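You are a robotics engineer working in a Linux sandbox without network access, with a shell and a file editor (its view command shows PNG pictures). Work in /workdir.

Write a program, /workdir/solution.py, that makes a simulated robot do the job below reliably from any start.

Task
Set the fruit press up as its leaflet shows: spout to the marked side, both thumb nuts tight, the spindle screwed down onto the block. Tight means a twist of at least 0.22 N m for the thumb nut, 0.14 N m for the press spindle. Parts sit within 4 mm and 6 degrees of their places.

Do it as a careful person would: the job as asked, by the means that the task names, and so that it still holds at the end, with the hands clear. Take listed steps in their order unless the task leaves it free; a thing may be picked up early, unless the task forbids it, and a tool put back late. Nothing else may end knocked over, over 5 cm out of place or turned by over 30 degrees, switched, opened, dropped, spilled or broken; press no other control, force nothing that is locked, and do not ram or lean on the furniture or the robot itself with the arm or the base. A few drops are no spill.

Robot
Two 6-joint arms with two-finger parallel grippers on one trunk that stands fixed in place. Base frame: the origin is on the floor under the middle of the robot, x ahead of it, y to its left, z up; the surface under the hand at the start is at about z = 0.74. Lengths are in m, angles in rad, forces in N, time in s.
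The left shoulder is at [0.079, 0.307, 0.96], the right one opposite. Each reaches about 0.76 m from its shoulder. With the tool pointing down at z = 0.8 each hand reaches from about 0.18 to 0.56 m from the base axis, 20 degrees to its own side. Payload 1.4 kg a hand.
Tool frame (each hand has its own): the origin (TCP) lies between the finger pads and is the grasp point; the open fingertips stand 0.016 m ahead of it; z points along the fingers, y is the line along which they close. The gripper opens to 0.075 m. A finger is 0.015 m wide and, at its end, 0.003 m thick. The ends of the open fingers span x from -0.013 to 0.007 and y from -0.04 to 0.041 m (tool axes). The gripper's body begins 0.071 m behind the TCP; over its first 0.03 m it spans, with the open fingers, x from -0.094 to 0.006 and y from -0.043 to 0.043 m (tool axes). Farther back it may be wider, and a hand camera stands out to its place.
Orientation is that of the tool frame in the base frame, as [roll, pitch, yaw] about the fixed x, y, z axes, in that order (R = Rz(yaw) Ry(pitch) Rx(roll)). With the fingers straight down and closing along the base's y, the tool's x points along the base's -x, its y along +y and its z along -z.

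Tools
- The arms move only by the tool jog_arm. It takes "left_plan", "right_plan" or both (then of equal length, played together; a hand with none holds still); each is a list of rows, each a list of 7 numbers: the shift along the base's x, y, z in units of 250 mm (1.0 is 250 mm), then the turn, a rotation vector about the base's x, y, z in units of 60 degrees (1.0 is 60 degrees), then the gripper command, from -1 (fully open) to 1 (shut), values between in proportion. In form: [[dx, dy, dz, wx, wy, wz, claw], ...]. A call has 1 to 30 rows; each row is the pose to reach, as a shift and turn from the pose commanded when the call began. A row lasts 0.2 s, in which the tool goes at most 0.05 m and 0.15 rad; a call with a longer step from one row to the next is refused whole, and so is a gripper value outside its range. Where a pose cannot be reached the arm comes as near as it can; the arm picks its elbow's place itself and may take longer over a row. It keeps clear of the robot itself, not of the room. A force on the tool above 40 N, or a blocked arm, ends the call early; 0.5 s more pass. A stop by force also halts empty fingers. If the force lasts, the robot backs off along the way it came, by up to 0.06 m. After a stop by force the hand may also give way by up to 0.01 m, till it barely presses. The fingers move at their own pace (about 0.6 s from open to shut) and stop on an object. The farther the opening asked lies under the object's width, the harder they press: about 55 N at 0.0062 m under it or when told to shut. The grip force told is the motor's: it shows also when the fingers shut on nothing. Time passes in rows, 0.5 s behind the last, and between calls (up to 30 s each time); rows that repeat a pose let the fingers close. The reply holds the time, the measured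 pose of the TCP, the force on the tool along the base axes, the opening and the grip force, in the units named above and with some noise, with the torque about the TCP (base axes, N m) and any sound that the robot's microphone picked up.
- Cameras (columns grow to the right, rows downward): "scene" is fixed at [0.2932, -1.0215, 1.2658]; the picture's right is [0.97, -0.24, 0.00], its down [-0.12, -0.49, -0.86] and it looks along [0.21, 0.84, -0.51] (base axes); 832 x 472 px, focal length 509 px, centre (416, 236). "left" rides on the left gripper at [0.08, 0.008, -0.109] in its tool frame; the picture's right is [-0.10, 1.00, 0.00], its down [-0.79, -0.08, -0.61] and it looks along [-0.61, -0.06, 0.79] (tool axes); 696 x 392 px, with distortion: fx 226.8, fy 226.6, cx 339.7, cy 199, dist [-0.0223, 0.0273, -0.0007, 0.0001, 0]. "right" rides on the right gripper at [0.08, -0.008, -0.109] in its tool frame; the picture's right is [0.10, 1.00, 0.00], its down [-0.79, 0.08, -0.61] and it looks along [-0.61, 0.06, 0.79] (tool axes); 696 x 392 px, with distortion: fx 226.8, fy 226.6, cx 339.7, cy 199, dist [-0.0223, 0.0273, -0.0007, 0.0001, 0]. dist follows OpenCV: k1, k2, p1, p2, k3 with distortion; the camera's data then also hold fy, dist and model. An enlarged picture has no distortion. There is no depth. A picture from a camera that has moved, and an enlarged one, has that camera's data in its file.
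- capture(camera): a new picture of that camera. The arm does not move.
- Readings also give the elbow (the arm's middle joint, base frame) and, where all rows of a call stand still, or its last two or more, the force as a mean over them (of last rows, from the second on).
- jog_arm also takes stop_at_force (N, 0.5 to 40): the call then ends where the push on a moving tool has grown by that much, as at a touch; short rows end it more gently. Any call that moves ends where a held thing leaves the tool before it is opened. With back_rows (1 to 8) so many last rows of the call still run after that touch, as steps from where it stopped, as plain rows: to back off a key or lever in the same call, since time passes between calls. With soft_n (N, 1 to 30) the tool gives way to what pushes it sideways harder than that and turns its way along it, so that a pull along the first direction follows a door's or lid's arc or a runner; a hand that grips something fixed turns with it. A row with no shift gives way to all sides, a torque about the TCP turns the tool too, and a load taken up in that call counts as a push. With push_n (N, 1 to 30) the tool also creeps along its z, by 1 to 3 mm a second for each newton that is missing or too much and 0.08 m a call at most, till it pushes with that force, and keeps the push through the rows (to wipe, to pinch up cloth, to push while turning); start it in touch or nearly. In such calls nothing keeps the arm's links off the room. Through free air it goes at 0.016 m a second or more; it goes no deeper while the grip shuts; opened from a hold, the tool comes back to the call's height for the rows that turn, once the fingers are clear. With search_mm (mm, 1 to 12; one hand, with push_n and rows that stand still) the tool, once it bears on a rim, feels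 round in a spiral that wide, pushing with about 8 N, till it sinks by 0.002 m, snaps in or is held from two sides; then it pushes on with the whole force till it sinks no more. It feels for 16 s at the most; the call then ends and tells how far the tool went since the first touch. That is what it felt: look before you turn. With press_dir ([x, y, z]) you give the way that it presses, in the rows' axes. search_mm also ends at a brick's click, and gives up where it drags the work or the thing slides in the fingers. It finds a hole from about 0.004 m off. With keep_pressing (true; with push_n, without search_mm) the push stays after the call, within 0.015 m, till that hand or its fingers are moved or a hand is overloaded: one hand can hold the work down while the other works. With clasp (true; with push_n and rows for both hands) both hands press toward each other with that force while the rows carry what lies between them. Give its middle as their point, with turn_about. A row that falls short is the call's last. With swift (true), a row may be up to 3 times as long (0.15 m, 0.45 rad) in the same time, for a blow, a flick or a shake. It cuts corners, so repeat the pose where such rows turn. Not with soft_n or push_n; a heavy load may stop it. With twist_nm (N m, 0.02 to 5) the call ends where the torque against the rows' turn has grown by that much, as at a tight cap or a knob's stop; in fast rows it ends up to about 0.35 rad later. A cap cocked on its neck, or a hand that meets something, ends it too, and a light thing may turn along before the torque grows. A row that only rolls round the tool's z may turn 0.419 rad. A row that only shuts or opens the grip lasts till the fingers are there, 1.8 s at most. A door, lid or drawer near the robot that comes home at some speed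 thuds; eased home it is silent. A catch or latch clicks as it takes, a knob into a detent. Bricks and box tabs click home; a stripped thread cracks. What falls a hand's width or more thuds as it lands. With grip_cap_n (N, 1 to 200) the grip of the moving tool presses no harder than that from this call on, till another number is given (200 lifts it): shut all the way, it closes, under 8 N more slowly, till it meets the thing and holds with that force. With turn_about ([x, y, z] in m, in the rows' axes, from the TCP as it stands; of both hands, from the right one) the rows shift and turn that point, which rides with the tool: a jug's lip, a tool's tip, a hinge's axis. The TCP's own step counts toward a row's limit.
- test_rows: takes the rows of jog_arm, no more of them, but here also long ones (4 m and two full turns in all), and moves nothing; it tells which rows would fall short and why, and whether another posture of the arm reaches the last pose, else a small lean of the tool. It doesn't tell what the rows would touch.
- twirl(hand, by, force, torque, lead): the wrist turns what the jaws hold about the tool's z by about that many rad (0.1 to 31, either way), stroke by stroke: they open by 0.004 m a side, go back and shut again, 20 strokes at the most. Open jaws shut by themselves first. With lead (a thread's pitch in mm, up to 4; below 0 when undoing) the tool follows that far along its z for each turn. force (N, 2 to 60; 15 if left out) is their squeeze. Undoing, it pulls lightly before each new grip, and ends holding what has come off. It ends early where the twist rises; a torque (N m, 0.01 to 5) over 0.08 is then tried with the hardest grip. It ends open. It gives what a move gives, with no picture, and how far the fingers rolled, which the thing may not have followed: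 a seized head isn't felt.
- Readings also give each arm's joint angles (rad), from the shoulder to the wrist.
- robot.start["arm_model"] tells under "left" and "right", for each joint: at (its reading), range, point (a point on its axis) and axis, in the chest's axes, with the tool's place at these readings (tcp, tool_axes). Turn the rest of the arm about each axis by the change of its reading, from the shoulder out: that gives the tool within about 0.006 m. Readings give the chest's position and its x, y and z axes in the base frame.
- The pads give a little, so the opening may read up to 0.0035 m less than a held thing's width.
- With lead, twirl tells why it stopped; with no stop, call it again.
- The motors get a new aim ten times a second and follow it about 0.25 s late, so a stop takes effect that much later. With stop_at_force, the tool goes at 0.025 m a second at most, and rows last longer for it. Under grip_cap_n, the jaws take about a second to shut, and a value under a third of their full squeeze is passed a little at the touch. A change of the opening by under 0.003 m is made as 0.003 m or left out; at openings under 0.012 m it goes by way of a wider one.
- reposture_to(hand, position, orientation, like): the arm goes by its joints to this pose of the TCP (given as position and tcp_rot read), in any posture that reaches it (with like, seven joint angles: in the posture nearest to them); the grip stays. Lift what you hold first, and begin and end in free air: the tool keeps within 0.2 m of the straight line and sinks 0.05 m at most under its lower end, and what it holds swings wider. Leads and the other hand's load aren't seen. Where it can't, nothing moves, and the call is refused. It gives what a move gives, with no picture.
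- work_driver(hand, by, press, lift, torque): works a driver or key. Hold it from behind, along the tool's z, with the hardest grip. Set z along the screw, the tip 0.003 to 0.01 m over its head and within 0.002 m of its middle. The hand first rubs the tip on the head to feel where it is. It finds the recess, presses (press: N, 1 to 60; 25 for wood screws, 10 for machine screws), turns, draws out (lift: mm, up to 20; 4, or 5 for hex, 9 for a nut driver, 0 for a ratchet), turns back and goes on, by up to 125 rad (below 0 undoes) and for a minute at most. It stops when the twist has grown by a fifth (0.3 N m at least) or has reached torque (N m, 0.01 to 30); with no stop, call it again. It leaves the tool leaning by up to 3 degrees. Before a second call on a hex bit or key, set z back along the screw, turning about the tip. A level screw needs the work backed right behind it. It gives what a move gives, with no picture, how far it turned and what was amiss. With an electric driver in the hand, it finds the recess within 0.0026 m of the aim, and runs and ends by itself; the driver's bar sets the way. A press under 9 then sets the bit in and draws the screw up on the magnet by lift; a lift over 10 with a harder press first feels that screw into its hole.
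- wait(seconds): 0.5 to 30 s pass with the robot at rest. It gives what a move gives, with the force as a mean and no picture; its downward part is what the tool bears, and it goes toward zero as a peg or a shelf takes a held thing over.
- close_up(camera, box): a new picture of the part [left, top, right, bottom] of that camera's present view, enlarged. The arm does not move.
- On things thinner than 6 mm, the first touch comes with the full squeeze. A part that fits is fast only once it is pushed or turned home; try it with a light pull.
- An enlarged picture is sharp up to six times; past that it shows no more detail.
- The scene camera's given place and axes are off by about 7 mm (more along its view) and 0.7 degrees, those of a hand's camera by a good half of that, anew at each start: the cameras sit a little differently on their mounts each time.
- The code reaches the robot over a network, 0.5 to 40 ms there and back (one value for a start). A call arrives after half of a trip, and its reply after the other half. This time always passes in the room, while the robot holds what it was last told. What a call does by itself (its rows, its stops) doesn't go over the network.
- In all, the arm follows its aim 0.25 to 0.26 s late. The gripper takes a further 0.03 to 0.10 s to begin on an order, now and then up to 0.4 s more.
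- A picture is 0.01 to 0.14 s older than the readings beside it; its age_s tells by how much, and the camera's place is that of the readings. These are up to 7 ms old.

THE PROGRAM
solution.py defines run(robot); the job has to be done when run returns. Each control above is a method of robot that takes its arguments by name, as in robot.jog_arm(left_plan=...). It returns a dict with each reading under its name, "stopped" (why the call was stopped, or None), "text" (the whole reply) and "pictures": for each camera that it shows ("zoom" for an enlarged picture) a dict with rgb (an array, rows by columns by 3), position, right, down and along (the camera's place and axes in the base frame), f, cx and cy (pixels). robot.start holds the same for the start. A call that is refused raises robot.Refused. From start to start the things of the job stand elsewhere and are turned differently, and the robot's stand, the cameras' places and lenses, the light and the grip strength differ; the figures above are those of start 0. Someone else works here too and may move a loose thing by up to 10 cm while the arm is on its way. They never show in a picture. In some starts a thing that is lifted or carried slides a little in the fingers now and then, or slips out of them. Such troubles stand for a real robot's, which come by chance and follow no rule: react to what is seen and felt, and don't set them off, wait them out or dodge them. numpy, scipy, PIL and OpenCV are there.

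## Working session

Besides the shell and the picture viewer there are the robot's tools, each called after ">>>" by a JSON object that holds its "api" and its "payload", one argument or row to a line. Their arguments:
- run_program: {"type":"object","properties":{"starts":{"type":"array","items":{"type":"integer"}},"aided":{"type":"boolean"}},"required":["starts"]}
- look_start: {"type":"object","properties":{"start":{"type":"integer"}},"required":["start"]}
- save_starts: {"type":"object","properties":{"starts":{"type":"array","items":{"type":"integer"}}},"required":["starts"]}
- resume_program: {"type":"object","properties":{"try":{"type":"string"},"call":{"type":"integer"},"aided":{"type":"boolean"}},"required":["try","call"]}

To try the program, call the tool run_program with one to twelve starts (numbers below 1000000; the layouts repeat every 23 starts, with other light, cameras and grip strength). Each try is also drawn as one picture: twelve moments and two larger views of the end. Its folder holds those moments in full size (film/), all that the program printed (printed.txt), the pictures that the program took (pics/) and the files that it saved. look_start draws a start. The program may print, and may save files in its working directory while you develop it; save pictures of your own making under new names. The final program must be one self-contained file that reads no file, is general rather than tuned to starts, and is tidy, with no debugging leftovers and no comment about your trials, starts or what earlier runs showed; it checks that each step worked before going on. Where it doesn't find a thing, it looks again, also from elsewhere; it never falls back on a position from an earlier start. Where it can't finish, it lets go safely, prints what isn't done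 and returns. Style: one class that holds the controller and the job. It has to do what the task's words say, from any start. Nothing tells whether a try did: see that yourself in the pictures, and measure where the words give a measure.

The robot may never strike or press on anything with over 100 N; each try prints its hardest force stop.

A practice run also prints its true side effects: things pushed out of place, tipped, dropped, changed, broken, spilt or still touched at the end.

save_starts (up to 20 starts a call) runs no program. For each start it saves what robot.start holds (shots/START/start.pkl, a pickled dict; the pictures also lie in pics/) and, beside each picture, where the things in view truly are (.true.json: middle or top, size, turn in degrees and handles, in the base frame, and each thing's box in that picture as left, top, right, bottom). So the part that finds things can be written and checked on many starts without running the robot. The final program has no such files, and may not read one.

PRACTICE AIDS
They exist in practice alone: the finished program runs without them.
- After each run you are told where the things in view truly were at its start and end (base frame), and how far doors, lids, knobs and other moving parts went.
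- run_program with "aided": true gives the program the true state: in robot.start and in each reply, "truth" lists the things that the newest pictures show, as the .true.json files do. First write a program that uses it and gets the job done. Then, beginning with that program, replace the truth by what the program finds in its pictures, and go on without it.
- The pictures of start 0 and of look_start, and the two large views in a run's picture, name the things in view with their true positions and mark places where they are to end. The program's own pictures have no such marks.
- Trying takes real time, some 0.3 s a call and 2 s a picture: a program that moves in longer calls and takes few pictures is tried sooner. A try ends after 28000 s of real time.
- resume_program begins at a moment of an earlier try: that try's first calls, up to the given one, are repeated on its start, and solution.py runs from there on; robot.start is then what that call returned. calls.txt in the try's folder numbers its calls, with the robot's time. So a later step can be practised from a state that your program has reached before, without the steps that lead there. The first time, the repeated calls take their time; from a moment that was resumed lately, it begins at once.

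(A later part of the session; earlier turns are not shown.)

```bash
cd /workdir; cat src/f_hands.py src/e_grips.py
```

```text
MARGIN = 0.02
ROW_UNITS = np.repeat([0.25, PI / 3], 3)
EFFORT = np.array([0.5, 0.4, 0.35, 0.25, 0.2, 0.25])


class Press:
    """The controller of both arms and the job of setting the press up."""

    def __init__(self, robot):
        self.robot, self.reading = robot, robot.start
        self.random = np.random.default_rng(0)
        self.places, self.lost = {}, {}  # where things are, and where missing ones were last
        self.scores, self.sights, self.letterings = {}, [], []
        self.bench = shift(0.5, 0, TABLE_Z) @ turn("z", -PI / 2)  # the middle of the work area: ahead, then the frame
        self.fence = (0.25, STUD_TOP)  # how far back and how low an arm may go where things aren't known yet
        self.held, self.worker = dict.fromkeys(SIDE), None  # each hand's part with its pose in the tool's axes
        self.pickup = None  # the poses of the tool and of the part when that was taken
        self.gape = dict.fromkeys(SIDE, FULL_GAPE)
        self.errors = dict.fromkeys(SIDE, USUAL_ERRORS)
        self.lenses = {hand: robot.start["pictures"][hand] for hand in SIDE}
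        self.mounts = {hand: camera_mount(hand) for hand in SIDE}
        self.first_joints = {hand: self.joints(hand) for hand in SIDE}
        self.aims = {hand: self.read_pose(hand) for hand in SIDE}

    # Where the arms are.

    def read_pose(self, hand):
        spin = Rotation.from_euler("xyz", self.reading[hand + "_tcp_rot"])
        return rigid(spin.as_matrix(), self.reading[hand + "_position"])

    def joints(self, hand):
        return solve(hand, self.read_pose(hand))

    def tool(self, hand, joints=None):
        return true_links(hand, self.joints(hand) if joints is None else joints, self.errors[hand])[-1]

    def joints_for(self, hand, tools):
        """The joint readings at which the tool truly stands at these poses."""
        errors = self.errors[hand]
        joints = solve(hand, inv(stand(hand, errors)) @ tools)
        return joints - sagged(hand, joints - sagged(hand, joints, errors), errors)

    def mount(self, hand):
        return nudge(EYE, np.r_[0, 0, 0, self.errors[hand][18:]]) @ self.mounts[hand]

    def camera(self, hand):
        return self.tool(hand) @ self.mount(hand)

    def arm(self, hand, joints=None, gape=None, load=None):
        """The shapes and poses of upper arm, forearm, wrist, hand, both fingers, camera and what is held."""
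        frames = true_links(hand, self.joints(hand) if joints is None else joints, self.errors[hand])
        gape = self.reading[hand + "_grip_width"] if gape is None else gape
        load = load or self.held[hand]
        bodies = [(form, frames[index]) for index, form in ARM_SHAPES.items()]
        bodies += jaw_bodies(frames[-1], gape) + [(CAMERA_SHAPE, frames[-1] @ self.mounts[hand])]
        return bodies + ([(SHAPES[load[0]], frames[-1] @ load[1])] if load else [])

    def things(self, *without):
        bodies = [(SHAPES[name], pose) for name, pose in self.places.items() if name not in without]
        return bodies + [(TRUNK, EYE)]

    def obstacles(self, hand, *without):
        """What a moving arm keeps clear of: things, the other arm, and the fence around and over the bench."""
        back, top = self.fence
        walls = [shift(y=back), *turn("z", np.array([-PI, PI]) / 2) @ shift(y=0.75), shift(z=top) @ turn("x", -PI / 2)]
        return self.things(*without) + self.arm(OTHER[hand]) + [(WALL, self.bench @ wall) for wall in walls]

    # Moving.

    def lose(self, hand):
        if self.held[hand]:
            name, pose = self.held[hand]
            self.lost[name], self.held[hand] = self.tool(hand) @ pose, None

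    def play(self, hand, path, gapes=None, **options):
        """Sends an arm through joint angles, one row each. Tells whether a rising twist ended the move."""
        poses = links(hand, path)[-1]
        gapes = np.broadcast_to(self.gape[hand] if gapes is None else gapes, len(poses))
        for first in range(0, len(poses), 29):
            part = slice(first, first + 29)
            before = self.read_pose(hand)
            rows = np.c_[gap(before, poses[part]) / ROW_UNITS, 1 - 2 * gapes[part] / FULL_GAPE]
            if norm(rows[0, :3]) > 0.19 or norm(rows[0, 3:6]) > 0.135:
                rows = np.vstack([np.r_[rows[0, :6] / 2, rows[0, 6]], rows])
            self.gape[hand] = gapes[part][-1]
            try:
                self.reading = self.robot.jog_arm(**{hand + "_plan": rows.tolist()}, **options)
            except self.robot.Refused as refusal:
                raise InterruptedError(str(refusal)) from refusal
            reached = self.read_pose(hand) if "out of reach" in self.reading["text"] else poses[part][-1]
            self.aims[hand] = nudge(self.aims[hand], gap(before, reached))
            if self.reading["stopped"]:
                self.aims[hand] = self.read_pose(hand)
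                if "torque grew" in self.reading["stopped"]:
                    return True
                if "left the tool" in self.reading["stopped"]:
                    self.lose(hand)
                raise InterruptedError(self.reading["stopped"])
            for side, load in self.held.items():
                if load and self.reading[side + "_grip_width"] < PARTS[load[0]]["widths"].min() / 4:
                    self.lose(side)
                    raise InterruptedError(f"the {load[0]} is not in the fingers")
            if hand == self.worker and "the other arm" in self.reading["text"]:
                self.park(OTHER[hand])
        return False

    def paced(self, hand, corners, pace, obstacles=None):
        """Rows along a path of joint angles, easing in and out, and slower where obstacles are near."""
        fine = np.vstack([np.linspace(a, b, 30) for a, b in zip(corners, corners[1:])])
        tools = links(hand, fine)[-1]
        steps = gap(tools[:-1], tools[1:])
        rows = np.max([norm(steps[:, :3], axis=1) / 0.04, norm(steps[:, 3:], axis=1) / 0.125,
                       abs(np.diff(fine, axis=0)).max(1) / 0.2], 0)
        if obstacles:
            rows /= np.clip(clearance(self.arm(hand, fine[1:]), obstacles) / 0.04, 0.3, 1)
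        rows = np.r_[0, np.cumsum(rows + 1e-9)] / pace
        count = np.arange(1, int(rows[-1]) + 4)
        marks = np.cumsum(np.minimum(np.minimum(count, count[::-1]), 2.5))
        return np.stack([np.interp(marks / marks[-1] * rows[-1], rows, column) for column in fine.T], -1)

    def glide(self, hand, goal, pace=0.4, **options):
        """Moves the tool in a straight line."""
        corners = self.joints_for(hand, blend(self.tool(hand), goal, 8))
        return self.play(hand, self.paced(hand, corners, pace), **options)

    def settle(self, hand, goal, tolerance=0.0006):
        """Takes up what friction has left between the tool and its goal, asking for less as the tries go on."""
        lead = np.zeros(3)
        for limit in np.maximum(tolerance, [0, 0, 0, 0.0008, 0.0011, 0.0014, 0.0018, 0.0022]):
            miss = gap(self.tool(hand), goal)
            if norm(miss[:3]) < limit and norm(miss[3:]) < 15 * limit:
                return
            lead += miss[:3]
            self.note("lead", hand, bool(self.held[hand]), norm(lead))
            if norm(lead) > (0.08 if self.held[hand] else 0.03):
                raise InterruptedError(f"something holds the {hand} hand up")
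            if norm(miss[:3]) > 0.004 or norm(miss[3:]) > 0.04:
                self.glide(hand, goal, 0.2)
            else:
                self.play(hand, self.joints_for(hand, goal)[None])

    def relax(self, hand):
        """Takes back the lead that the command has gained on the tool, under a load or against a stop."""
        now = self.read_pose(hand)
        lead = gap(self.aims[hand], now)
        size = max(norm(lead[:3]) / 0.02, norm(lead[3:]) / 0.1)
        if size > 0.15:
            self.play(hand, solve(hand, nudge(now, np.linspace(0.25, 1, 4)[:, None] * lead / max(size, 1))))

    def jaws(self, hand, gape, **options):
        self.play(hand, np.tile(self.joints(hand), (2, 1)), gape, **options)
        return self.reading[hand + "_grip_width"]

    def waypoints(self, hand, ends):
        """Poses to pass through on a way: above and short of its ends, and scattered about."""
        axis = shift(*shoulder(hand)[:2, 3])
        tools = []
        for end in inv(axis) @ self.tool(hand, ends):
            tools.append(rigid(np.eye(3), EXITS[:, 1:].reshape(-1, 3) @ self.bench[:3, :3].T) @ end)
            bearing, out = np.arctan2(end[1, 3], end[0, 3]), np.hypot(end[0, 3], end[1, 3])
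            level = turn("z", -bearing) @ end
            back, up = (grid.ravel() for grid in np.meshgrid([0, 0.04, 0.09, 0.15], [0.02, 0.05, 0.09, 0.14, 0.2]))
            tools.append(turn("z", bearing) @ shift(x=-back, z=up) @ level)
            swing, reach, height, twist = self.random.uniform((-1, 0.2, 0.82, -1.4), (1, 0.55, 1.08, 1.4), (200, 4)).T
            twisted = rigid((turn("z", twist) @ level)[:, :3, :3], np.tile(level[:3, 3], (200, 1)))
            tools.append(turn("z", bearing + swing) @ shift(x=reach - out, z=height - end[2, 3]) @ twisted)
        joints = self.joints_for(hand, axis @ np.vstack(tools))
        return joints[slack(joints) > 0.08]

    def route(self, hand, goal, margin, widening):
        """Joint angles to pass through to a goal, or None. The room kept widens from that at its ends to the margin."""
        obstacles = self.obstacles(hand)
        gape = max(self.gape[hand], self.reading[hand + "_grip_width"])
        ends = np.array([self.joints(hand), goal])
        rooms = clearance(self.arm(hand, ends, gape), obstacles)
        tips = self.tool(hand, ends)[:, :3, 3]

        def fits(joints):
            bodies = self.arm(hand, joints, gape)
            away = norm(bodies[GRIPPER][0][1][:, None, :3, 3] - tips, axis=2)
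            need = np.minimum(np.minimum(0.8 * rooms, rooms) - 0.002 + widening * away, margin).min(1)
            upright = not self.held[hand] or self.held[hand][0] == "spindle" or bodies[-1][1][:, 2, 2] > upright_limit
            return (clearance(bodies, obstacles) >= need) & upright

        def passable(a, b):
            return fits(np.linspace(a, b, int(norm((b - a) * EFFORT) / 0.011) + 3)).all()

        upright_limit = self.arm(hand, ends)[-1][1][:, 2, 2].min() - 0.07
        if passable(*ends):
            return ends
        nodes = self.waypoints(hand, ends)
        nodes = np.vstack([ends, nodes[fits(nodes)]])
        lengths = norm((nodes[:, None] - nodes) * EFFORT, axis=2) + 0.002
        near = lengths <= np.sort(lengths, axis=1)[:, [min(14, len(nodes) - 1)]]
        path = lazy_path(lengths * (near | near.T), lambda a, b: passable(nodes[a], nodes[b]))
        if path is None:
            return None
        corners = [0]
        while corners[-1] != 1:
            later = path[path.index(corners[-1]) + 1:]
            corners.append(next((b for b in later[:0:-1] if passable(nodes[corners[-1]], nodes[b])), later[0]))
        return nodes[corners]

    def travel(self, hand, goal, margin=MARGIN):
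        """Takes an arm to joint angles. Tells whether it got there."""
        routes = (self.route(hand, goal, margin, widening) for widening in (0.15, 0.05, 0.02, 0.005))
        corners = next((route for route in routes if route is not None), None)
        if corners is None:
            return False
        legs = zip(corners, corners[1:]) if self.held[hand] else [corners]
        for leg in legs:
            rows = self.paced(hand, leg, 0.75 if self.held[hand] else 1.0, self.things())
            self.play(hand, np.vstack([rows, leg[-1]]))
            if self.held[hand]:
                self.settle(hand, self.tool(hand, leg[-1]), 0.003)
        return True

    def park(self, hand):
        goal = np.array([0.15 * SIDE[hand], -0.55, 2.05, 1.35, 0, 0])
        return abs(self.joints(hand) - goal).max() < 0.1 or self.travel(hand, goal)
# How the parts are gripped and where they go.

TILTS = np.radians([-30, -20, -10, 0, 10, 20, 30, 40, 45, 50])
ANY_WAY = turn("z", np.arange(24) * PI / 12)
FINE_WAYS = turn("z", np.arange(96) * PI / 48)
EITHER_WAY = turn("z", np.array([0, PI]))
ONE_WAY = EYE[None]
RUN_UP, LIFT, HOVER = 0.05, 0.035, 0.015
# Costs in planning: of a grip that only serves to fetch a part, and of a stop on the table for a new grip.
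ROUGH, DETOUR = 1.5, 3.5
EXITS = unit(np.array([(0, 0, 1), (0, -0.6, 0.8), (0, -0.9, 0.4), (0, -1, 0)]))[:, None] * np.arange(9)[:, None] * 0.02


def grips(poses, width, penalty=0.0):
    """Tool poses in a part's axes, each with the width between the jaws and a cost."""
    return [(pose, width, penalty) for pose in poses]


def wall_grips(radius, z, bearings, width):
    return [grip for bearing in np.radians(bearings) for side in (-1, 1)
            for grip in grips(turn("z", bearing) @ pinch((radius, 0, z), side * PI / 2, TILTS[2:]), width)]


def beam_grips():
    """Level grips across the beam, and grips that lean outward to fetch it from afar."""
    level = [grip for x in (-0.06, -0.045, -0.03, -0.015, 0, 0.02, 0.04)
             for grip in grips(pinch((x, 0, 0.012), 0, TILTS), 0.036, 300 * x * x)]
    leaning = []
    for x, lean in product((-0.06, -0.03, 0, 0.03, 0.06), np.radians([-12, -7, 7, 12])):
        poses = shift(x, 0, 0.008 + 0.03 * abs(lean)) @ turn("x", lean) @ pinch((0, 0, 0), 0, TILTS[1:8:2])
        leaning += grips(poses, 0.036, ROUGH + 8 * abs(lean) + 300 * x * x)
    return level + leaning


def towing_hooks():
    """Poses at which the shut fingers reach over the beam and down behind it, on the side of its y."""
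    angles = np.radians([(skew, tilt, roll) for skew in range(-60, 61, 15)
                         for tilt, roll in ((30, 0), (40, 0), (50, 0), *product((40, 45, 50, 55), (-90, 90)))])
    poses = pinch((0, 0, 0), PI / 2 + angles[:, 0], angles[:, 1]) @ turn("z", angles[:, 2])
    poses = shift(z=0.004 - clearance(jaw_bodies(poses, 0), [], 0)) @ poses
    hooks = []
    for x in (-0.085, -0.065, -0.04, 0.04, 0.065, 0.085):
        ways = shift(x, np.arange(0.026, 0.062, 0.002))[:, None] @ poses
        bodies = jaw_bodies(ways, 0) + [(ARM_SHAPES[6], ways), (CAMERA_SHAPE, ways @ camera_mount("left"))]
        free = clearance(bodies, [(SHAPES["beam"], EYE)], -1) > 0.005
        for index in np.flatnonzero(free.any(0)):
            pose = ways[np.argmax(free[:, index]), index]
            if abs(x - 0.025 * pose[0, 2]) < 0.095:
                hooks.append((pose, 0, abs(angles[index, 2])))
    return hooks


def spindle_grips():
    """Grips on the shank, and grips on the handle to fetch it from afar."""
    tilts = np.radians([-105, -90, -75, -60, -50, -40, 60, 70, 80, 90, 100, 110, 120, 130, 140])
    shank = shift(z=0.047) @ turn("z", np.radians([[75], [90], [105]])) @ pinch((0, 0, 0), 0, tilts)
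    shank, handle = shank.reshape(-1, 4, 4), []
    for way, x, skew in product((0, PI), (-0.021, 0.021), (-0.4, 0, 0.4)):
        place = shift(z=BAR_Z) @ turn("x", -PI / 2) @ turn("z", way) @ shift(x, 0, 0.003) @ turn("z", skew)
        handle += grips(place @ pinch((0, 0, 0), 0, TILTS[4:]), 0.013, ROUGH + 4 * abs(skew))
    return grips(shank, 0.012) + grips(shank @ shift(z=-0.002), 0.012, 0.8) + handle


def block_grips():
    """Grips from above. For a tumbled block: steep ones that tip it a quarter turn, and ones on its faces."""
    steep = [(0.018, 50, ROUGH), (0.024, -40, ROUGH), (0.013, -130, 3 * DETOUR), (0.007, 140, 3 * DETOUR)]
    faces = shift(z=0.0157) @ turn("x", np.array([-PI, PI]) / 2) @ pinch((0, 0, 0), 0, 0)
    return (grips(pinch((0, 0, 0.02), 0, TILTS), 0.048) + grips(faces, 0.031, 3 * DETOUR)
            + [(pinch((0, 0, z), 0, np.radians(tilt)), 0.048, penalty) for z, tilt, penalty in steep])


def handling(name, choices, turns, on, at, depth):
    """How a part is handled: its grips, the turns that leave it alike, what it sits on, where, and how deep in."""
    poses, widths, penalties = (np.array(column) for column in zip(*choices))
    return dict(name=name, grips=poses, widths=widths, penalties=penalties, gape=min(widths.max() + 0.02, FULL_GAPE),
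                turns=turns, seatings=ANY_WAY if name == "spindle" else turns, on=on, at=at, depth=depth,
                spare=1.0, roll=0.4)


def squeezed(name, pose):
    """A part's pose in the tool's axes once the flat jaws have turned it to fit them."""
    by_handle = name == "spindle" and apply(inv(pose), PINCH)[0, 2] > 0.07
    by_faces = name == "block" and abs(pose[1, 2]) > 0.7
    for axis in (0, 2) if name == "beam" else (0,) if by_handle else (0, 1) if by_faces else (2,):
        spin = -np.arcsin(pose[1, axis]) * unit(np.cross(pose[:3, axis], (0, 1, 0)))
        pose = nudge(shift(*PINCH), np.r_[0, 0, 0, spin]) @ shift(*-PINCH) @ pose
    return pose


NUT_GRIPS = grips(pinch((0, 0, 0.0155), 0, TILTS), 0.033)
PARTS = {part["name"]: part for part in (
    handling("pan", wall_grips(0.0645, 0.0145, range(-60, 241, 15), 0.003), ONE_WAY, "frame", shift(z=0.026), 0.011),
    handling("basket", wall_grips(0.0476, 0.076, [0], 0.007), ANY_WAY, "pan", shift(z=0.03), 0.018),
    handling("plate", grips(pinch((0, 0, 0.0235), 0, TILTS), 0.025), ANY_WAY, "basket", shift(z=0.092), 0.023),
    handling("block", block_grips(), ANY_WAY, "plate", shift(z=0.104), 0.016),
    handling("beam", beam_grips(), EITHER_WAY, "frame", shift(z=0.156), 0.034),
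    handling("nut 1", NUT_GRIPS, ANY_WAY, "frame", shift(-POST_X, 0, 0.186), 0.006),
    handling("nut 2", NUT_GRIPS, ANY_WAY, "frame", shift(POST_X, 0, 0.186), 0.006),
    handling("spindle", spindle_grips(), EITHER_WAY, "beam", shift(z=0.148), 0.03),
)}
TOWING = dict(handling("beam", towing_hooks(), EITHER_WAY, "frame", EYE, 0), gape=0.0, spare=1.6, roll=1.0)

# How the threaded parts are turned: where to pinch them, how far down they run, the twist that counts as tight
# (with a margin for the joints' friction), the steps of the last turn, and the strokes' lengths in 5 degree units.
NUT_THREAD = dict(grip=0.017, deeper=0.004, ahead=0.01, travel=0.0087, pitch=0.0015, gape=0.053, twist=0.42,
                  step=0.055, steps=23, spans=(15, 18, 22, 26, 30))
SPINDLE_THREAD = dict(grip=BAR_Z, deeper=0.008, ahead=0, travel=0.012, pitch=0.003, gape=FULL_GAPE, twist=0.32,
                      step=0.028, steps=18, spans=(21,))
THREADS = {"nut 1": NUT_THREAD, "nut 2": NUT_THREAD, "spindle": SPINDLE_THREAD}


def turning_grip(name, point, heading, tilt):
    """The tool pose for turning a part, set so that the slanted fingers reach as far past its axis as before it."""
    thread = THREADS[name]
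    ahead = shift(x=thread["ahead"] * (np.asarray(tilt) - 0.5))
    return shift(*point) @ turn("z", heading) @ ahead @ pinch((0, 0, 0), 0, tilt) @ shift(z=thread["deeper"])
```

```bash
cd /workdir; cat src/d_vision.py src/b_parts.py; cat dev/cl.py dev/e10.py dev/devp.py
```

```text
# Matching a shape's edges to a picture. Round by round, edges are sought within fewer pixels of the outline.

FROM_AFAR = (14, 9, 6, 4, 3, 2, 2)


def features(rgb):
    """Brightness and two colour differences, on a log scale so that the light matters little."""
    red, green, blue = cv2.split(np.log(cv2.GaussianBlur(rgb.astype(np.float32), (0, 0), 0.8) + 25))
    return np.dstack([(red + green + blue) / 3, 1.5 * (red - green), 1.3 * ((red + green) / 2 - blue)])


def project(picture, points):
    local = apply(inv(picture["pose"]), points)
    return local[..., :2] / np.maximum(local[..., 2:], 1e-3) * picture["f"] + picture["centre"]


def sample(image, pixels):
    return cv2.remap(image, pixels.astype(np.float32), None, cv2.INTER_LINEAR, borderMode=cv2.BORDER_REPLICATE)


def in_view(picture, pixels):
    return ((pixels > 3) & (pixels < np.array(picture["rgb"].shape[1::-1]) - 4)).all(-1)


def blocked(bodies, eye, points, pad=0.001):
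    result = np.zeros(len(points), bool)
    rays = unit(points - eye)
    for form, pose in bodies:
        middle = apply(pose, form["middle"])[0] - eye
        near = np.flatnonzero(middle @ middle - np.maximum(rays @ middle, 0) ** 2 < (form["radius"] + 0.005) ** 2)
        if len(near):
            local = inv(pose)
            result[near] |= hidden(form, apply(local, eye)[0], apply(local, points[near]), pad)
    return result


def outline(picture, form, pose, bodies):
    """The edge points of a shape that the picture shows: places, pixels and normals."""
    eye = picture["pose"][:3, 3]
    points, tangents = contours(form, apply(inv(pose), eye)[0])
    points, tangents = apply(pose, points), tangents @ pose[:3, :3].T
    pixels = project(picture, points)
    seen = in_view(picture, pixels) & (abs((tangents * unit(points - eye)).sum(1)) < 0.985)
    seen[seen] = ~(blocked([(form, pose)], eye, points[seen], -0.0004) | blocked(bodies, eye, points[seen]))
    along = unit(project(picture, points[seen] + 1e-4 * tangents[seen]) - pixels[seen])
    return points[seen], pixels[seen], along[:, ::-1] * [-1, 1]


def crossings(picture, pixels, normals, reach):
    """Where edges cross each normal within reach (pixels), and how clear they are (0 to 1)."""
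    track = pixels[:, None] + np.arange(-reach - 2, reach + 3)[:, None] * normals[:, None]
    sideways = (normals[:, ::-1] * [1.5, -1.5])[:, None]
    profile = sum(sample(picture["features"], track + k * sideways) for k in (-1, 0, 1))
    slope = norm(profile[:, 2:] - profile[:, :-2], axis=2) / 6
    before, here, after = slope[:, :-2], slope[:, 1:-1], slope[:, 2:]
    peak = (here > before) & (here >= after)
    places = np.arange(-reach, reach + 1) + peak * 0.5 * (before - after) / np.minimum(before - 2 * here + after, -1e-9)
    return places, peak * here ** 2 / (here ** 2 + 0.04 ** 2)


def edge_tensor(picture, blur):
    """The direction and clearness of the edges at each pixel."""
    if blur not in picture["tensors"]:
        image = cv2.GaussianBlur(picture["features"], (0, 0), blur)
        across, down = (cv2.Sobel(image, -1, dx, 1 - dx) * max(1, blur) / 8 for dx in (1, 0))
        tensor = np.dstack([(across * across).sum(2), (across * down).sum(2), (down * down).sum(2)])
        total = tensor[..., :1] + tensor[..., 2:]
        picture["tensors"][blur] = tensor / np.sqrt((total + 1e-9) * (total + 0.04 ** 2))
    return picture["tensors"][blur]


def edge_fits(picture, blur, pixels, normals):
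    """How well rows of pixels lie on edges with each row's normal (0 to 1)."""
    tensor = sample(edge_tensor(picture, blur), pixels)
    x, y = normals.T[..., None]
    return np.square(tensor[..., 0] * x * x + 2 * tensor[..., 1] * x * y + tensor[..., 2] * y * y)


def slide(picture, form, pose, bodies, reach):
    """Shifts a pose across the view, by up to reach (m), to where its outline fits best. Also tells how well."""
    points, pixels, normals = outline(picture, form, pose, bodies)
    if len(points) < 12:
        return pose, 0.0
    scale = picture["f"] / apply(inv(picture["pose"]), points)[:, 2].mean()
    stride = max(1.0, reach * scale / 22)
    steps = np.arange(-22, 23) * stride
    steps = np.stack(np.meshgrid(steps, steps), -1).reshape(-1, 2)
    steps = steps[norm(steps, axis=1) <= reach * scale + 1]
    some = slice(None, None, len(points) // 250 + 1)
    fits = edge_fits(picture, 0.35 * round(2 * stride), pixels[some, None] + steps, normals[some]).mean(0)
    best = steps[np.argmax(fits * (1 - 0.1 * (norm(steps, axis=1) / (reach * scale + 1)) ** 2))]
    eye, middle = picture["pose"][:3, 3], points.mean(0)
    moved = middle + picture["pose"][:3, :2] @ best / scale
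    return shift(*(eye + unit(moved - eye) * norm(middle - eye) - middle)) @ pose, fits.max()


def match(pictures, form, guess, doubt, bodies=(), reach=0.0, widths=FROM_AFAR[1:], start=None):
    """Fits a shape's pose to the edges in pictures, given a guess and its covariance.

    Gives the pose, its covariance and the share of its outline that lies on edges.
    """
    pose = guess if start is None else start
    pose = slide(pictures[0], form, pose, bodies, reach)[0] if reach else pose
    prior = inv(doubt)
    for width in widths:
        rows = []
        for picture in pictures:
            points, pixels, normals = outline(picture, form, pose, bodies)
            if len(points):
                local = apply(inv(picture["pose"]), points)
                slope = np.c_[normals, -(normals * local[:, :2]).sum(1) / local[:, 2]] * picture["f"] / local[:, 2:]
                slope = slope @ picture["pose"][:3, :3].T
                rows.append((np.c_[slope, np.cross(points - pose[:3, 3], slope)],
                             *crossings(picture, pixels, normals, width + 2)))
        if sum(len(row[0]) for row in rows) < 20:
            return guess, doubt, 0.0
        jacobian, places, strengths = (np.vstack(column) for column in zip(*rows))
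        step, pull = np.zeros(6), prior @ gap(pose, guess)
        for sigma in width / np.array([2, 2.5, 3]):
            misses = places - (jacobian @ step)[:, None]
            weights = strengths * np.exp(-0.5 * (misses / sigma) ** 2)
            weights /= (weights.sum(1, keepdims=True) + 0.15) * 9 * sigma ** 2
            information = jacobian.T @ (jacobian * weights.sum(1, keepdims=True)) + prior
            step = np.linalg.solve(information, jacobian.T @ (weights * places).sum(1) + pull)
        pose = nudge(pose, step)
    tolerance = np.maximum(1.0, 0.0003 * norm(jacobian[:, :3], axis=1, keepdims=True))
    return pose, inv(information), (strengths * np.exp(-0.5 * (misses / tolerance) ** 2)).max(1).mean()


def seek(picture, form, guess, doubt, bodies, reach, tries=8, enough=0.66):
    """Matches a shape from its guessed pose and, unless that fits well, from poses around it."""
    best = match([picture], form, guess, doubt, bodies, reach)
    for offset in np.random.default_rng(0).multivariate_normal(np.zeros(6), doubt, tries):
        if best[2] < enough:
            fit = match([picture], form, guess, doubt, bodies, reach, FROM_AFAR, nudge(guess, offset))
            best = max(best, fit, key=lambda each: each[2])
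    return best


def recognise(picture, form, guesses, doubt, bodies, reach, finalists=4):
    """Matches a shape from those of many guessed poses whose outlines fit best."""
    slid = [(*slide(picture, form, guess, bodies, reach), guess) for guess in guesses]
    slid = sorted(slid, key=lambda each: each[1])[-finalists:]
    fits = [match([picture], form, guess, doubt, bodies, 0, FROM_AFAR, pose) for pose, _, guess in slid]
    return max(fits, key=lambda fit: fit[2])


def by_spout(picture, pan, bodies):
    """The pan's pose turned to where the picture shows its spout, or None if it isn't plain to see."""
    poses, evidence = pan @ turn("z", np.radians(np.arange(0, 360, 2))), []
    for pose in poses:
        _, pixels, normals = outline(picture, SHAPES["spout"], pose, bodies)
        evidence.append((edge_fits(picture, 1.4, pixels[:, None], normals) - 0.3).sum() if len(pixels) else 0)
    return poses[np.argmax(evidence)] if max(evidence) > 11 else None


def by_face(picture, block):
    """The block's pose, turned over unless the dark bore shows at its foot. None if neither face is plain to see."""
    facing = unit(apply(inv(block), picture["pose"][:3, 3])[0] - SHAPES["block"]["middle"])[2]
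    if abs(facing) < 0.3:
        return None
    circles = np.array([ring(radius, 0.031 * (facing > 0), 24, block)[0][1] for radius in (0.006, 0.019)])
    middle, rim = np.median(sample(picture["features"], project(picture, circles))[..., 0], axis=1)
    return block if (middle < rim - 0.3) == (facing < 0) else block @ RESTING["block"][2]


def make_out(picture, name, guess, doubt, bodies, reach, tries, enough=0.66):
    """Seeks a part. The pan fits fairly well at any turn, so its spout is sought apart."""
    fit = seek(picture, SHAPES[name], guess, doubt, bodies, reach, tries, enough)
    turned = by_spout(picture, fit[0], bodies) if name == "pan" and fit[2] > 0.4 else None
    if turned is not None and abs(gap(fit[0], turned)[5]) > 0.04:
        return match([picture], SHAPES[name], turned, doubt, bodies, 0, FROM_AFAR[3:])
    return fit


def convincing(name, score):
    """Whether a match shows that the part is there. A shiny thread, as the spindle's, makes faint edges."""
    return score > (0.44 if name == "spindle" else 0.5)


def patches(colours, seen, tone, size):
    """The cells of a map that are the middles of patches of this tone and size; the clearest first."""
    tolerance = np.array([0.2, 0.05, 0.05]) + 0.2 * np.abs(tone)
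    likeness = np.exp(-0.5 * np.square((colours - tone) / tolerance).sum(2)) * seen
    contrast = cv2.GaussianBlur(likeness, (0, 0), size) - cv2.GaussianBlur(likeness, (0, 0), 2 * size)
    peaks = (contrast > 0.02) & seen & (contrast == cv2.dilate(contrast, np.ones((int(size) * 2 + 1,) * 2)))
    return sorted(zip(*np.nonzero(peaks)), key=lambda cell: -contrast[cell])


def lettering(picture, frame):
    """How much brighter the middle of the frame's near face is than its ends."""
    x, z = np.meshgrid(np.linspace(-0.07, 0.07, 141), np.linspace(0.009, 0.018, 10))
    face = sample(picture["features"], project(picture, apply(frame, np.stack([x, 0 * x - 0.079, z], -1))))[..., 0]
    return (face[:, 42:99].mean(1) - np.median(np.c_[face[:, :35], face[:, -35:]], axis=1)).max()


# What things look like: their tone against the table's wood, the point in the middle of that patch,
# its size, and the turn after which they look the same. Big things come first, as they hide the small ones.

RED, BLACK = (-0.6, 1.08, 0.37), (-1.0, -0.13, -0.27)
LOOKS = {
    "frame": (RED, (0, 0, 0.02), 0.05, PI),
    "leaflet": ((0.25, -0.13, -0.28), (0, 0.02, 0.04), 0.08, PI),
    "basket": ((-0.38, 0.18, 0.33), (0, 0, 0.045), 0.035, 0),
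    "pan": ((-0.17, -0.19, -0.32), (0, 0, 0.01), 0.035, 2 * PI),
    "beam": (RED, (0, 0, 0.015), 0.05, PI),
    "plate": ((0.05, 0.08, 0.26), (0, 0, 0.012), 0.025, 0),
    "block": ((-0.25, 0.24, 0.4), (0, 0, 0.016), 0.018, 0),
    "rest": ((0.1, 0.04, 0.22), (0, 0, 0.028), 0.035, PI),
    "nut 1": (BLACK, (0, 0, 0.014), 0.011, PI / 4),
    "nut 2": (BLACK, (0, 0, 0.014), 0.011, PI / 4),
    "spindle": (BLACK, (0, 0, BAR_Z), 0.014, 2 * PI),
}
CELL, TALLEST = 0.005, 0.085
LIKELY, SURE = 0.53, 0.63
TABLE_MAP = np.stack(np.meshgrid(np.arange(-0.7, 0.7, CELL), np.arange(-0.36, 0.45, CELL), 0.0), -1)[:, :, 0]
# The left arm's base, shoulder and elbow angles from which its camera overlooks the table.
LOOKOUTS = [(0, -0.5, 1.7), (-0.35, 0, 1.35), (0, 0.3, 1.0), (0.5, 0, 1.6), (-0.35, 0, 1.6),
            (-0.7, -0.5, 1.7), (0.9, -0.5, 1.7)]


def standing(name, point, rest):
    """The poses, one for each turn, in which a thing rests with the middle of its patch at a point."""
    _, anchor, _, period = LOOKS[name]
    period = period if abs(rest[2, 2]) > 0.5 else 2 * PI
    count = int(period * SHAPES[name]["radius"] / 0.008) + 1
    yaws = np.arctan2(point[1], point[0]) - PI / 2 + period * (np.arange(count) / count - 0.5)
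    return shift(*point) @ turn("z", yaws) @ shift(*-apply(rest, anchor)[0]) @ rest


def shown(picture, form, pose, bodies):
    """The share of a shape's outline that lies in the picture and isn't hidden by other bodies."""
    whole = dict(picture, centre=np.array(picture["rgb"].shape[1::-1]) / 2, f=1.0)
    return len(outline(picture, form, pose, bodies)[0]) / max(len(outline(whole, form, pose, [])[0]), 1)
# The parts of the press. The frame's x runs through its posts; the spout's side is -y.

POST_X, POST_TOP, STUD_TOP, BASE_TOP = 0.088, 0.155, 0.192, 0.025
BEAM_TOP, BAR_Z = 0.021, 0.0852
PINS = turn("z", np.radians([45, 135, -70, -110])) @ shift(x=0.072)
ACROSS = turn("y", PI / 2)


def frame_shape():
    parts = box((-0.111, -0.079, 0.0044), (0.111, 0.079, 0.024), (30, 24, 0))
    for post in shift(x=np.array([-POST_X, POST_X])):
        parts += (tube(0.0082, BASE_TOP, POST_TOP, 20, post) + ring(0.0082, 0.026, 12, post)
                  + ring(0.0082, POST_TOP, 12, post) + tube(0.0046, POST_TOP, STUD_TOP - 0.001, 10, post)
                  + ring(0.004, STUD_TOP - 0.0005, 8, post))
    for pin in PINS:
        parts += tube(0.0035, BASE_TOP, BASE_TOP + 0.012, 0, pin)
    return shape(parts)


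def pan_shape():
    arc = (0.22 - PI / 2, 1.5 * PI - 0.22)
    parts = (tube(0.066, 0.002, 0.0213, 4, bore=0.063) + tube(0.064, 0, 0.004) + tube(0.04, 0, 0.009)
             + ring(0.066, 0.0213, 70, arc=arc) + ring(0.063, 0.0213, 70, arc=arc) + ring(0.066, 0.0023, 50, arc=arc)
             + ring(0.0427, 0.0044, 30) + ring(0.04, 0.009, 44) + box((-0.013, -0.0974, 0.006), (0.013, -0.065, 0.008)))
    for side in (-1, 1):
        inner, outer = 0.0099 * side, 0.0131 * side
        parts += (box((min(inner, outer), -0.0974, 0.006), (max(inner, outer), -0.065, 0.0193))
                  + line((outer, -0.0974, 0.006), (outer, -0.0974, 0.0193), 6))
        for x, z in ((inner, 0.0193), (outer, 0.0193), (outer, 0.006)):
            parts += line((x, -0.068, z), (x, -0.0964, z), 12)
    return shape(parts)


def basket_shape():
    parts = (tube(0.051, 0, 0.084, bore=0.0442) + tube(0.0442, 0, 0.062)
             + ring(0.051, 0.084, 72) + ring(0.0442, 0.084, 72))
    for low, high in ((0.0092, 0.0202), (0.0573, 0.0666)):
        parts += tube(0.0522, low, high, 4, bore=0.051) + ring(0.0522, low, 50) + ring(0.0522, high, 50)
    return shape(parts)


def plate_shape():
    return shape(tube(0.0421, 0.001, 0.0103, 3) + tube(0.0407, 0, 0.012) + ring(0.0421, 0.0103, 70)
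                 + ring(0.0407, 0.012, 50) + ring(0.0416, 0.0003, 50) + tube(0.0128, 0.012, 0.0258, 6)
                 + tube(0.011, 0.012, 0.028) + ring(0.0128, 0.0126, 24) + ring(0.0128, 0.0258, 24)
                 + ring(0.011, 0.028, 24))


def spindle_shape():
    bar = shift(z=BAR_Z) @ ACROSS
    return shape(tube(0.0044, 0.001, 0.03, 12) + ring(0.0036, 0, 12) + tube(0.0059, 0.03, 0.0747, 20)
                 + ring(0.0059, 0.03, 10) + tube(0.011, 0.0747, 0.094, 8) + ring(0.011, 0.0747, 24)
                 + ring(0.011, 0.094, 24) + tube(0.0066, -0.0281, 0.0281, 30, bar)
                 + ring(0.0066, -0.0281, 16, bar) + ring(0.0066, 0.0281, 16, bar))


def leaflet_shape():
    page = np.array([(-0.21, 0, 0), (0.21, 0, 0), (0.21, 0.13, 0.267), (-0.21, 0.13, 0.267)])
    edges = [line(page[index - 1], page[index], count)[0] for index, count in enumerate((40, 70, 40, 30))]
    return shape(hull([*page, (-0.21, 0.25, 0), (0.21, 0.25, 0)]) + edges)


SHAPES = {
    "frame": frame_shape(),
    "pan": pan_shape(),
    "basket": basket_shape(),
    "plate": plate_shape(),
    "block": shape(tube(0.0238, 0, 0.0307, 12) + ring(0.024, 0.0307, 50) + ring(0.0237, 0, 50)
                   + ring(0.0238, 0.0158, 30) + ring(0.011, 0.0319, 40) + ring(0.0135, 0, 40)),
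    "beam": shape(box((-0.1078, -0.0178, 0), (0.1078, 0.0178, BEAM_TOP), (36, 10, 5))
                  + ring(0.0051, BEAM_TOP, 20, shift(x=-POST_X)) + ring(0.0051, BEAM_TOP, 20, shift(x=POST_X))
                  + ring(0.0142, 0.022, 30) + ring(0.0054, 0.022, 20)),
    "nut": shape(tube(0.0171, 0.008, 0.0218, 10) + tube(0.0103, 0, 0.008, 8) + ring(0.0103, 0, 30)
                 + ring(0.0055, 0.0218, 16) + ring(0.0168, 0.0218, 56, lobes=0.00066)
                 + ring(0.0168, 0.008, 56, lobes=0.00066)),
    "spindle": spindle_shape(),
    "rest": shape(box((-0.075, -0.025, 0), (0.075, 0.025, 0.0414), (40, 14, 12))),
    "leaflet": leaflet_shape(),
}
SPOUT = SHAPES["pan"]["points"][:, 1] < -0.067
SHAPES["spout"] = dict(SHAPES["pan"], points=SHAPES["pan"]["points"][SPOUT], tangents=SHAPES["pan"]["tangents"][SPOUT],
                       solids=[solid[:6] + (0,) if solid[0] == "tube" else solid for solid in SHAPES["pan"]["solids"]])
SHAPES["nut 1"] = SHAPES["nut 2"] = SHAPES["nut"]

# The poses in which things rest on the table around the origin. A block that fell may lie on its side or its head.
RESTING = {name: EYE[None] for name in SHAPES}
RESTING["spindle"] = shift(z=0.008) @ turn("x", np.radians([85])) @ shift(z=-0.048)
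RESTING["block"] = shift(z=[0.0157, 0.0238, 0.0157]) @ turn("x", np.array([0, PI / 2, PI])) @ shift(z=-0.0157)
import pickle,numpy as np,sys
r=sys.argv[1]; a,b=map(int,sys.argv[2:4]); L=pickle.load(open(f'../runs/{r}/log.pkl','rb'))
for l in L:
    if a<=l['n']<=b and l['name']=='jog_arm':
        r=l['r']; h='left' if 'left_plan' in l['args'] else 'right'; p=np.array(l['args'][h+'_plan'])
        o={k:v for k,v in l['args'].items() if 'plan' not in k}
        print(l['n'],h[0],len(p),'d',np.round(p[-1,:3]*250).astype(int).tolist(),np.round(p[-1,3:6]*60).astype(int).tolist(),'g',round(p[-1,6],2),'| pos',np.round(np.array(r[h+'_position'])*1000).astype(int).tolist(),'F',r[h+'_contact_force'],'Mz',r[h+'_moment'][2],'w',r[h+'_grip_width'],r[h+'_grasp_force'],o or '',(r['stopped'] or '')[:60])
def run(robot):
    p=Dev(robot); inst=p.install
    def install(n):
        print('INSTALL',n); inst(n); flush()
    p.install=install
    try: p.work()
    except Exception: print(traceback.format_exc())
    finally:
        for l in _out:
            if l.startswith(('Trying','Giving','Traceback','The press','While')): _print(l[:150] if l[:5]!='Trace' else l[-300:])
        p.done(1)
class Dev(Press):
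    def __init__(s,robot):
        s.spy=Spy(robot); d=pickle.loads(SNAP) if SNAP else {}
        if d: s.spy.start={**d.get("reading",{}),**robot.start}; s.spy.start['pictures']=d['lenses']; s.spy.n=d.pop('n')
        Press.__init__(s,s.spy); s.t0=time.time(); s.__dict__.update(d)
        s.spy.extra=lambda: dict(places=dict(s.places),errors=dict(s.errors),mounts=dict(s.mounts),reading={k:v for k,v in s.reading.items() if k not in('pictures','text','arm_model')},held=dict(s.held))
    def true(s,name,near):
        c=[truepose(t) for t in s.spy.truth if NAMES.get(t['name'])==name.split()[0]]
        return min(c,key=lambda P:norm(P[:3,3]-near[:3,3])) if c else None
    def vs(s,name,pose):
        T=s.true(name,pose); F=s.true('frame',EYE)
        if F is not None: s.F=F
        if T is None or not hasattr(s,'F'): return ''
        return 'vs true '+str(mm(gap(T,s.F@inv(s.places['frame'])@pose)))
    def note(s,what,*a):
        head=f'[{s.spy.n} {s.spy.t:.0f}s] {what}'
        if what in('look','bearing','gauge','hold'):
            h,n,g,p,sc=a; s.spy.log[-1].update(tag=what,fit=(n,g,p,sc)); print(head,h,n,round(sc,2),mm(gap(g,p)),s.vs(n,p) if what in('gauge','look') else '')
        elif what=='scan':
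            h,n,pt,p,sc,sh=a; s.spy.log[-1].update(tag=what,fit=(n,p,p,sc)); print(head,h,n,round(sc,2),round(sh,2),p[:3,3],s.vs(n,p) if 'frame' in s.places and sc>.5 else '')
        elif what=='plan':
            n,b=a; T=b[2]; print(head,n,b[1],'cost',round(b[0],2),'final' if b[4] else f'stage {b[3][:2,3]}','tilt',round(np.degrees(np.arccos(np.clip(-T[2,2],-1,1)))),'heading',round(np.degrees(np.arctan2(T[1,1],T[0,1]))-90),'at',apply(inv(s.places[n])@T,PINCH)[0] if n in s.places else '')
        elif what=='miss': h=[h for h in SIDE if s.held[h]][0]; print(head,a[0],mm(a[1]),'F',s.reading[h+'_contact_force'],s.vs(a[0],s.tool(h)@s.held[h][1]))
        elif what=='seated': print(head,a[0],None if a[1] is None else (mm(gap(a[2],a[1])),s.vs(a[0],a[1]),'z',round(float(a[1][2,3]-.74),4)))
        else: print(head,*[round(float(x),4) if isinstance(x,float) else x for x in a])
    def seeded(s):
        s.places=true_places(s.spy.truth); F=s.F=s.places['frame']
        for y in np.arange(.21,.4,.01):
            Lf=F@shift(.05,y,0)
            if clearance([(SHAPES[n],p) for n,p in s.places.items()],[(SHAPES['leaflet'],Lf)],0)>.015: break
        s.places['leaflet']=Lf
        for h in SIDE:
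            s.travel(h,np.array([0,-.5,1.7,1.5,0,0])); print('fingers',s.find_fingers(h)); s.park(h)
        for h in SIDE: s.learn_arm(h)
        print('frame',mm(gap(F,s.places['frame']))); D=s.places['frame']@inv(F)
        s.places={k:v if k=='frame' else D@v for k,v in s.places.items()}
    KEEP=('places','sights','held','gape','errors','mounts','first_joints','aims','F','random')
    def snap(s,label=''):
        d={k:getattr(s,k) for k in s.KEEP if hasattr(s,k)}; d['lenses']={h:{k:(v if k!='rgb' else np.zeros(v.shape[:2]+(0,))) for k,v in p.items()} for h,p in s.lenses.items()}
        d['n']=s.spy.n; pickle.dump(d,open(f'snap{s.spy.n}.pkl','wb')); print('SNAP',s.spy.n,label); flush()
    def done(s,tail=0):
        print('real',round(time.time()-s.t0),'sim',s.spy.t,'calls',s.spy.n,'in calls',round(sum(l['real'] for l in s.spy.log))); s.spy.save(); flush(tail)
```

```bash
cd /workdir; python dev/cl.py 038_start95 496 512 | cut -c1-260; echo; python dev/cl.py 038_start95 516 521 | cut -c1-260;  echo; python dev/cl.py 038_start95 566 576 | cut -c1-260
```

```text
Traceback (most recent call last):
  File "/workdir/dev/cl.py", line 2, in <module>
    r=sys.argv[1]; a,b=map(int,sys.argv[2:4]); L=pickle.load(open(f'../runs/{r}/log.pkl','rb'))
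                                                             ~~~~^^^^^^^^^^^^^^^^^^^^^^^^^^^^^
FileNotFoundError: [Errno 2] No such file or directory: '../runs/038_start95/log.pkl'
Traceback (most recent call last):
  File "/workdir/dev/cl.py", line 2, in <module>
    r=sys.argv[1]; a,b=map(int,sys.argv[2:4]); L=pickle.load(open(f'../runs/{r}/log.pkl','rb'))
                                                             ~~~~^^^^^^^^^^^^^^^^^^^^^^^^^^^^^
FileNotFoundError: [Errno 2] No such file or directory: '../runs/038_start95/log.pkl'
Traceback (most recent call last):
  File "/workdir/dev/cl.py", line 2, in <module>
    r=sys.argv[1]; a,b=map(int,sys.argv[2:4]); L=pickle.load(open(f'../runs/{r}/log.pkl','rb'))
                                                             ~~~~^^^^^^^^^^^^^^^^^^^^^^^^^^^^^
FileNotFoundError: [Errno 2] No such file or directory: '../runs/038_start95/log.pkl'
```

```bash
cd /workdir/dev; python cl.py 038_start95 498 510 | cut -c1-240; echo; python cl.py 038_start95 516 521 | cut -c1-240;  echo; python cl.py 038_start95 566 576 | cut -c1-240; grep -n "^\[\(49[0-9]\|5[0-8][0-9]\) \|Trying" ../runs/038_start95/dev.txt | cut -c1-170 | head -60
```

```text
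498 r 6 d [-1, 0, 35] [0, 0, 0] g 1.0 | pos [549, -334, 782] F [2.2, -0.5, -5.1] Mz -0.01 w 0.0356 57.7  
499 r 6 d [18, -2, 25] [0, -4, 0] g 1.0 | pos [562, -336, 801] F [-3.1, 0.5, -5.2] Mz -0.03 w 0.0356 57.0  
500 r 4 d [4, -1, 6] [0, -2, 0] g 1.0 | pos [568, -337, 806] F [2.4, 0.2, -2.6] Mz -0.06 w 0.0356 56.9  
502 r 19 d [-167, 298, 246] [-3, -1, 72] g 1.0 | pos [421, -48, 1055] F [-0.1, -0.3, -5.1] Mz -0.01 w 0.0356 57.0  
503 r 5 d [-20, 10, -4] [-2, -1, 1] g 1.0 | pos [398, -39, 1057] F [4.6, 2.3, -1.3] Mz 0.01 w 0.0356 57.0  
504 r 3 d [3, 1, -6] [0, 0, -1] g 1.0 | pos [400, -38, 1051] F [1.4, 0.6, -2.2] Mz 0.04 w 0.0356 57.0  
505 r 10 d [88, 64, -74] [-1, -2, 24] g 1.0 | pos [500, 36, 1010] F [-6.7, -4.1, -4.0] Mz -0.1 w 0.0356 56.8  
506 r 8 d [-12, -10, -33] [-6, 5, 0] g 1.0 | pos [506, 40, 995] F [-23.3, -13.8, -9.9] Mz -0.09 w 0.0356 57.0  stopped in row 8 (right hand): the force on the tool passed 
508 r 6 d [-18, -14, -16] [-3, 5, 0] g 1.0 | pos [499, 35, 970] F [-6.6, -2.6, -3.8] Mz -0.03 w 0.0356 56.9  stopped in row 1 (right hand): the force on the tool passed 
510 r 5 d [-11, -9, 9] [-1, 1, 0] g 1.0 | pos [489, 23, 978] F [3.5, 1.9, -2.1] Mz 0.02 w 0.0356 56.9  

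517 r 6 d [5, 4, -7] [1, 2, 0] g 1.0 | pos [501, 31, 979] F [-7.5, -4.0, -7.4] Mz -0.02 w 0.0356 57.1  
518 r 5 d [-7, -3, -8] [-1, 3, 0] g 1.0 | pos [500, 30, 964] F [-13.0, -6.6, -11.1] Mz 0.01 w 0.0356 57.3  
519 r 4 d [-6, -3, 7] [0, 1, 0] g 1.0 | pos [497, 27, 934] F [5.8, 4.1, -0.7] Mz 0.02 w 0.0356 57.3  stopped in row 4 (right hand): the force on the tool passed 
521 r 10 d [-37, 0, 48] [0, 0, 0] g 1.0 | pos [467, 22, 980] F [3.8, 2.6, -2.9] Mz -0.06 w 0.0356 56.4  

568 r 5 d [5, 4, -10] [0, 1, 0] g 1.0 | pos [492, 79, 979] F [-7.3, -4.3, -6.8] Mz 0.01 w 0.0356 56.8  
569 r 3 d [-1, 0, -5] [0, 1, 0] g 1.0 | pos [492, 80, 976] F [1.2, 0.6, -3.8] Mz 0.0 w 0.0356 57.0  
570 r 1 d [-2, -1, -3] [0, 1, 0] g 1.0 | pos [489, 78, 974] F [6.1, 4.0, 3.1] Mz -0.05 w 0.0356 56.8  stopped in row 1 (right hand): the force on the tool passed 
572 r 4 d [-3, 0, 6] [-1, 0, 0] g 1.0 | pos [485, 75, 968] F [0.6, -0.5, -2.7] Mz 0.04 w 0.0356 56.8  
573 r 4 d [1, 2, 12] [1, -1, 0] g 1.0 | pos [486, 75, 970] F [6.8, 5.1, 3.3] Mz -0.05 w 0.0356 56.9  stopped in row 4 (right hand): the force on the tool passed 
575 r 25 d [96, -237, 49] [3, 4, -74] g 1.0 | pos [575, -162, 1000] F [9.6, 2.3, -0.7] Mz 0.04 w 0.0356 57.5  
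576 r 6 d [8, 0, 19] [2, -4, 0] g 1.0 | pos [581, -162, 1012] F [-0.5, 0.9, -4.8] Mz 0.02 w 0.0356 57.1  
289:Trying again: the block is not where it was
374:[490 547s] review left spindle 0.6852
376:[490 547s] plan beam right cost 4.26 final tilt 30 heading -7 at [0.03  0.    0.012]
377:[493 554s] look right beam 0.89 [-2.3, -0.7, 0.8, 0.0, 0.0, -0.1] vs true [-0.1, -3.3, -0.4, -0.3, -0.1, 0.3]
378:[495 555s] look right beam 0.9 [-0.2, -0.0, -0.5, 0.0, 0.0, 0.1] vs true [-0.3, -3.3, -0.8, -0.3, -0.1, 0.3]
379:[497 558s] took right beam 0.0356
380:[498 560s] lead right True 0.0301
381:[499 562s] lead right True 0.037
382:[501 563s] hold right beam 0.87 [0.4, -0.0, 0.8, -0.0, -1.2, -0.1] 
383:[501 563s] plan beam right cost 3.02 final tilt 29 heading 90 at 
384:[502 568s] lead right True 0.0213
385:[503 570s] lead right True 0.0211
386:[505 573s] lead right True 0.0349
388:Trying again: stopped in row 8 (right hand): the force on the tool passed its limit at 40 N (the readings are from after the stop); the commanded pose is now the meas
389:[507 575s] hold right beam 0.84 [0.2, -0.4, -2.6, -2.2, -0.1, -0.1] 
390:[507 575s] plan beam right cost 2.13 final tilt 31 heading 90 at 
392:Trying again: stopped in row 1 (right hand): the force on the tool passed its limit at 40 N (the readings are from after the stop); the commanded pose is now the meas
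393:[509 576s] hold right beam 0.82 [-0.1, 0.0, -0.0, -0.0, 0.2, 0.0] 
394:[509 576s] plan beam right cost 2.05 final tilt 31 heading 90 at 
395:[511 578s] hold right beam 0.83 [0.1, -0.0, 0.0, 0.0, -0.3, -0.0] 
396:[512 578s] bearing right frame 0.57 [6.4, 1.8, 3.1, 0.2, -0.2, -0.1] 
397:[513 578s] gauge right beam 0.83 [-5.7, -1.1, -3.1, -0.2, -0.0, 0.1] vs true [2.3, -0.0, 1.2, -1.1, -0.8, -0.3]
398:[515 581s] bearing left frame 0.77 [-2.2, -0.3, -0.5, 0.0, 0.0, 0.0] 
399:[516 581s] gauge left beam 0.84 [-6.0, -2.0, -4.5, -0.7, -1.2, -0.1] vs true [1.9, -0.9, -0.2, -1.5, -2.0, -0.5]
400:[516 581s] miss beam [4.0, 4.6, -6.3, 1.4, 1.6, 0.3] F [2.5, 2.3, -2.7] vs true [2.0, -0.7, 0.3, -1.4, -1.6, -0.3]
401:[516 581s] lead right True 0.0096
402:[517 582s] lead right True 0.0146
403:[518 584s] lead right True 0.0114
405:Trying again: stopped in row 4 (right hand): the force on the tool passed its limit at 40 N (the readings are from after the stop); the commanded pose is now the meas
406:[520 585s] hold right beam 0.82 [5.9, 1.9, 3.4, 0.7, 0.9, -0.1] 
407:[521 590s] lead right True 0.0079
408:[522 591s] lead right True 0.0057
409:[523 592s] lead right True 0.0039
410:[524 593s] lead right True 0.0031
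411:[525 594s] lead right True 0.0033
412:[527 600s] lead right True 0.013
413:[528 602s] lead right True 0.0124
414:[530 605s] lead right True 0.0044
415:[532 606s] hold right beam 0.83 [-0.5, -0.6, -1.1, -1.4, 1.7, -0.2] 
416:[538 613s] look right beam 0.86 [-10.4, -1.9, 0.7, 0.0, 0.0, -0.7] vs true [0.8, -3.8, 0.7, 0.0, 0.0, 0.4]
417:[538 613s] plan beam right cost 3.06 final tilt 40 heading 35 at [-0.02   0.     0.012]
418:[541 618s] look right beam 0.85 [-1.1, 2.1, -1.2, 0.0, -0.0, 0.3] vs true [-0.3, -1.7, -0.5, 0.0, -0.0, 0.7]
419:[543 620s] look right beam 0.84 [0.8, 0.7, -1.1, -0.1, -0.0, -0.1] vs true [0.6, -1.1, -1.6, -0.0, -0.0, 0.6]
420:[544 622s] lead right False 0.0018
421:[545 622s] lead right False 0.0009
422:[546 623s] lead right False 0.002
423:[547 624s] lead right False 0.0022
424:[548 624s] lead right False 0.0036
425:[550 627s] took right beam 0.0356
426:[551 628s] lead right True 0.0274
427:[552 630s] lead right True 0.0313
428:[554 631s] hold right beam 0.79 [0.7, -0.3, 0.2, 0.2, -0.4, -0.2] 
429:[554 631s] plan beam right cost 2.16 final tilt 40 heading -270 at 
430:[555 635s] lead right True 0.0098
431:[557 641s] lead right True 0.0093
432:[558 642s] lead right True 0.0056
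433:[559 643s] lead right True 0.0062
434:[560 644s] lead right True 0.0037
435:[562 646s] hold right beam 0.82 [-0.1, -0.0, 0.1, 0.1, 0.4, 0.1] 
436:[563 646s] bearing right frame 0.0 [0.0, 0.0, 0.0, 0.0, 0.0, 0.0] 
```

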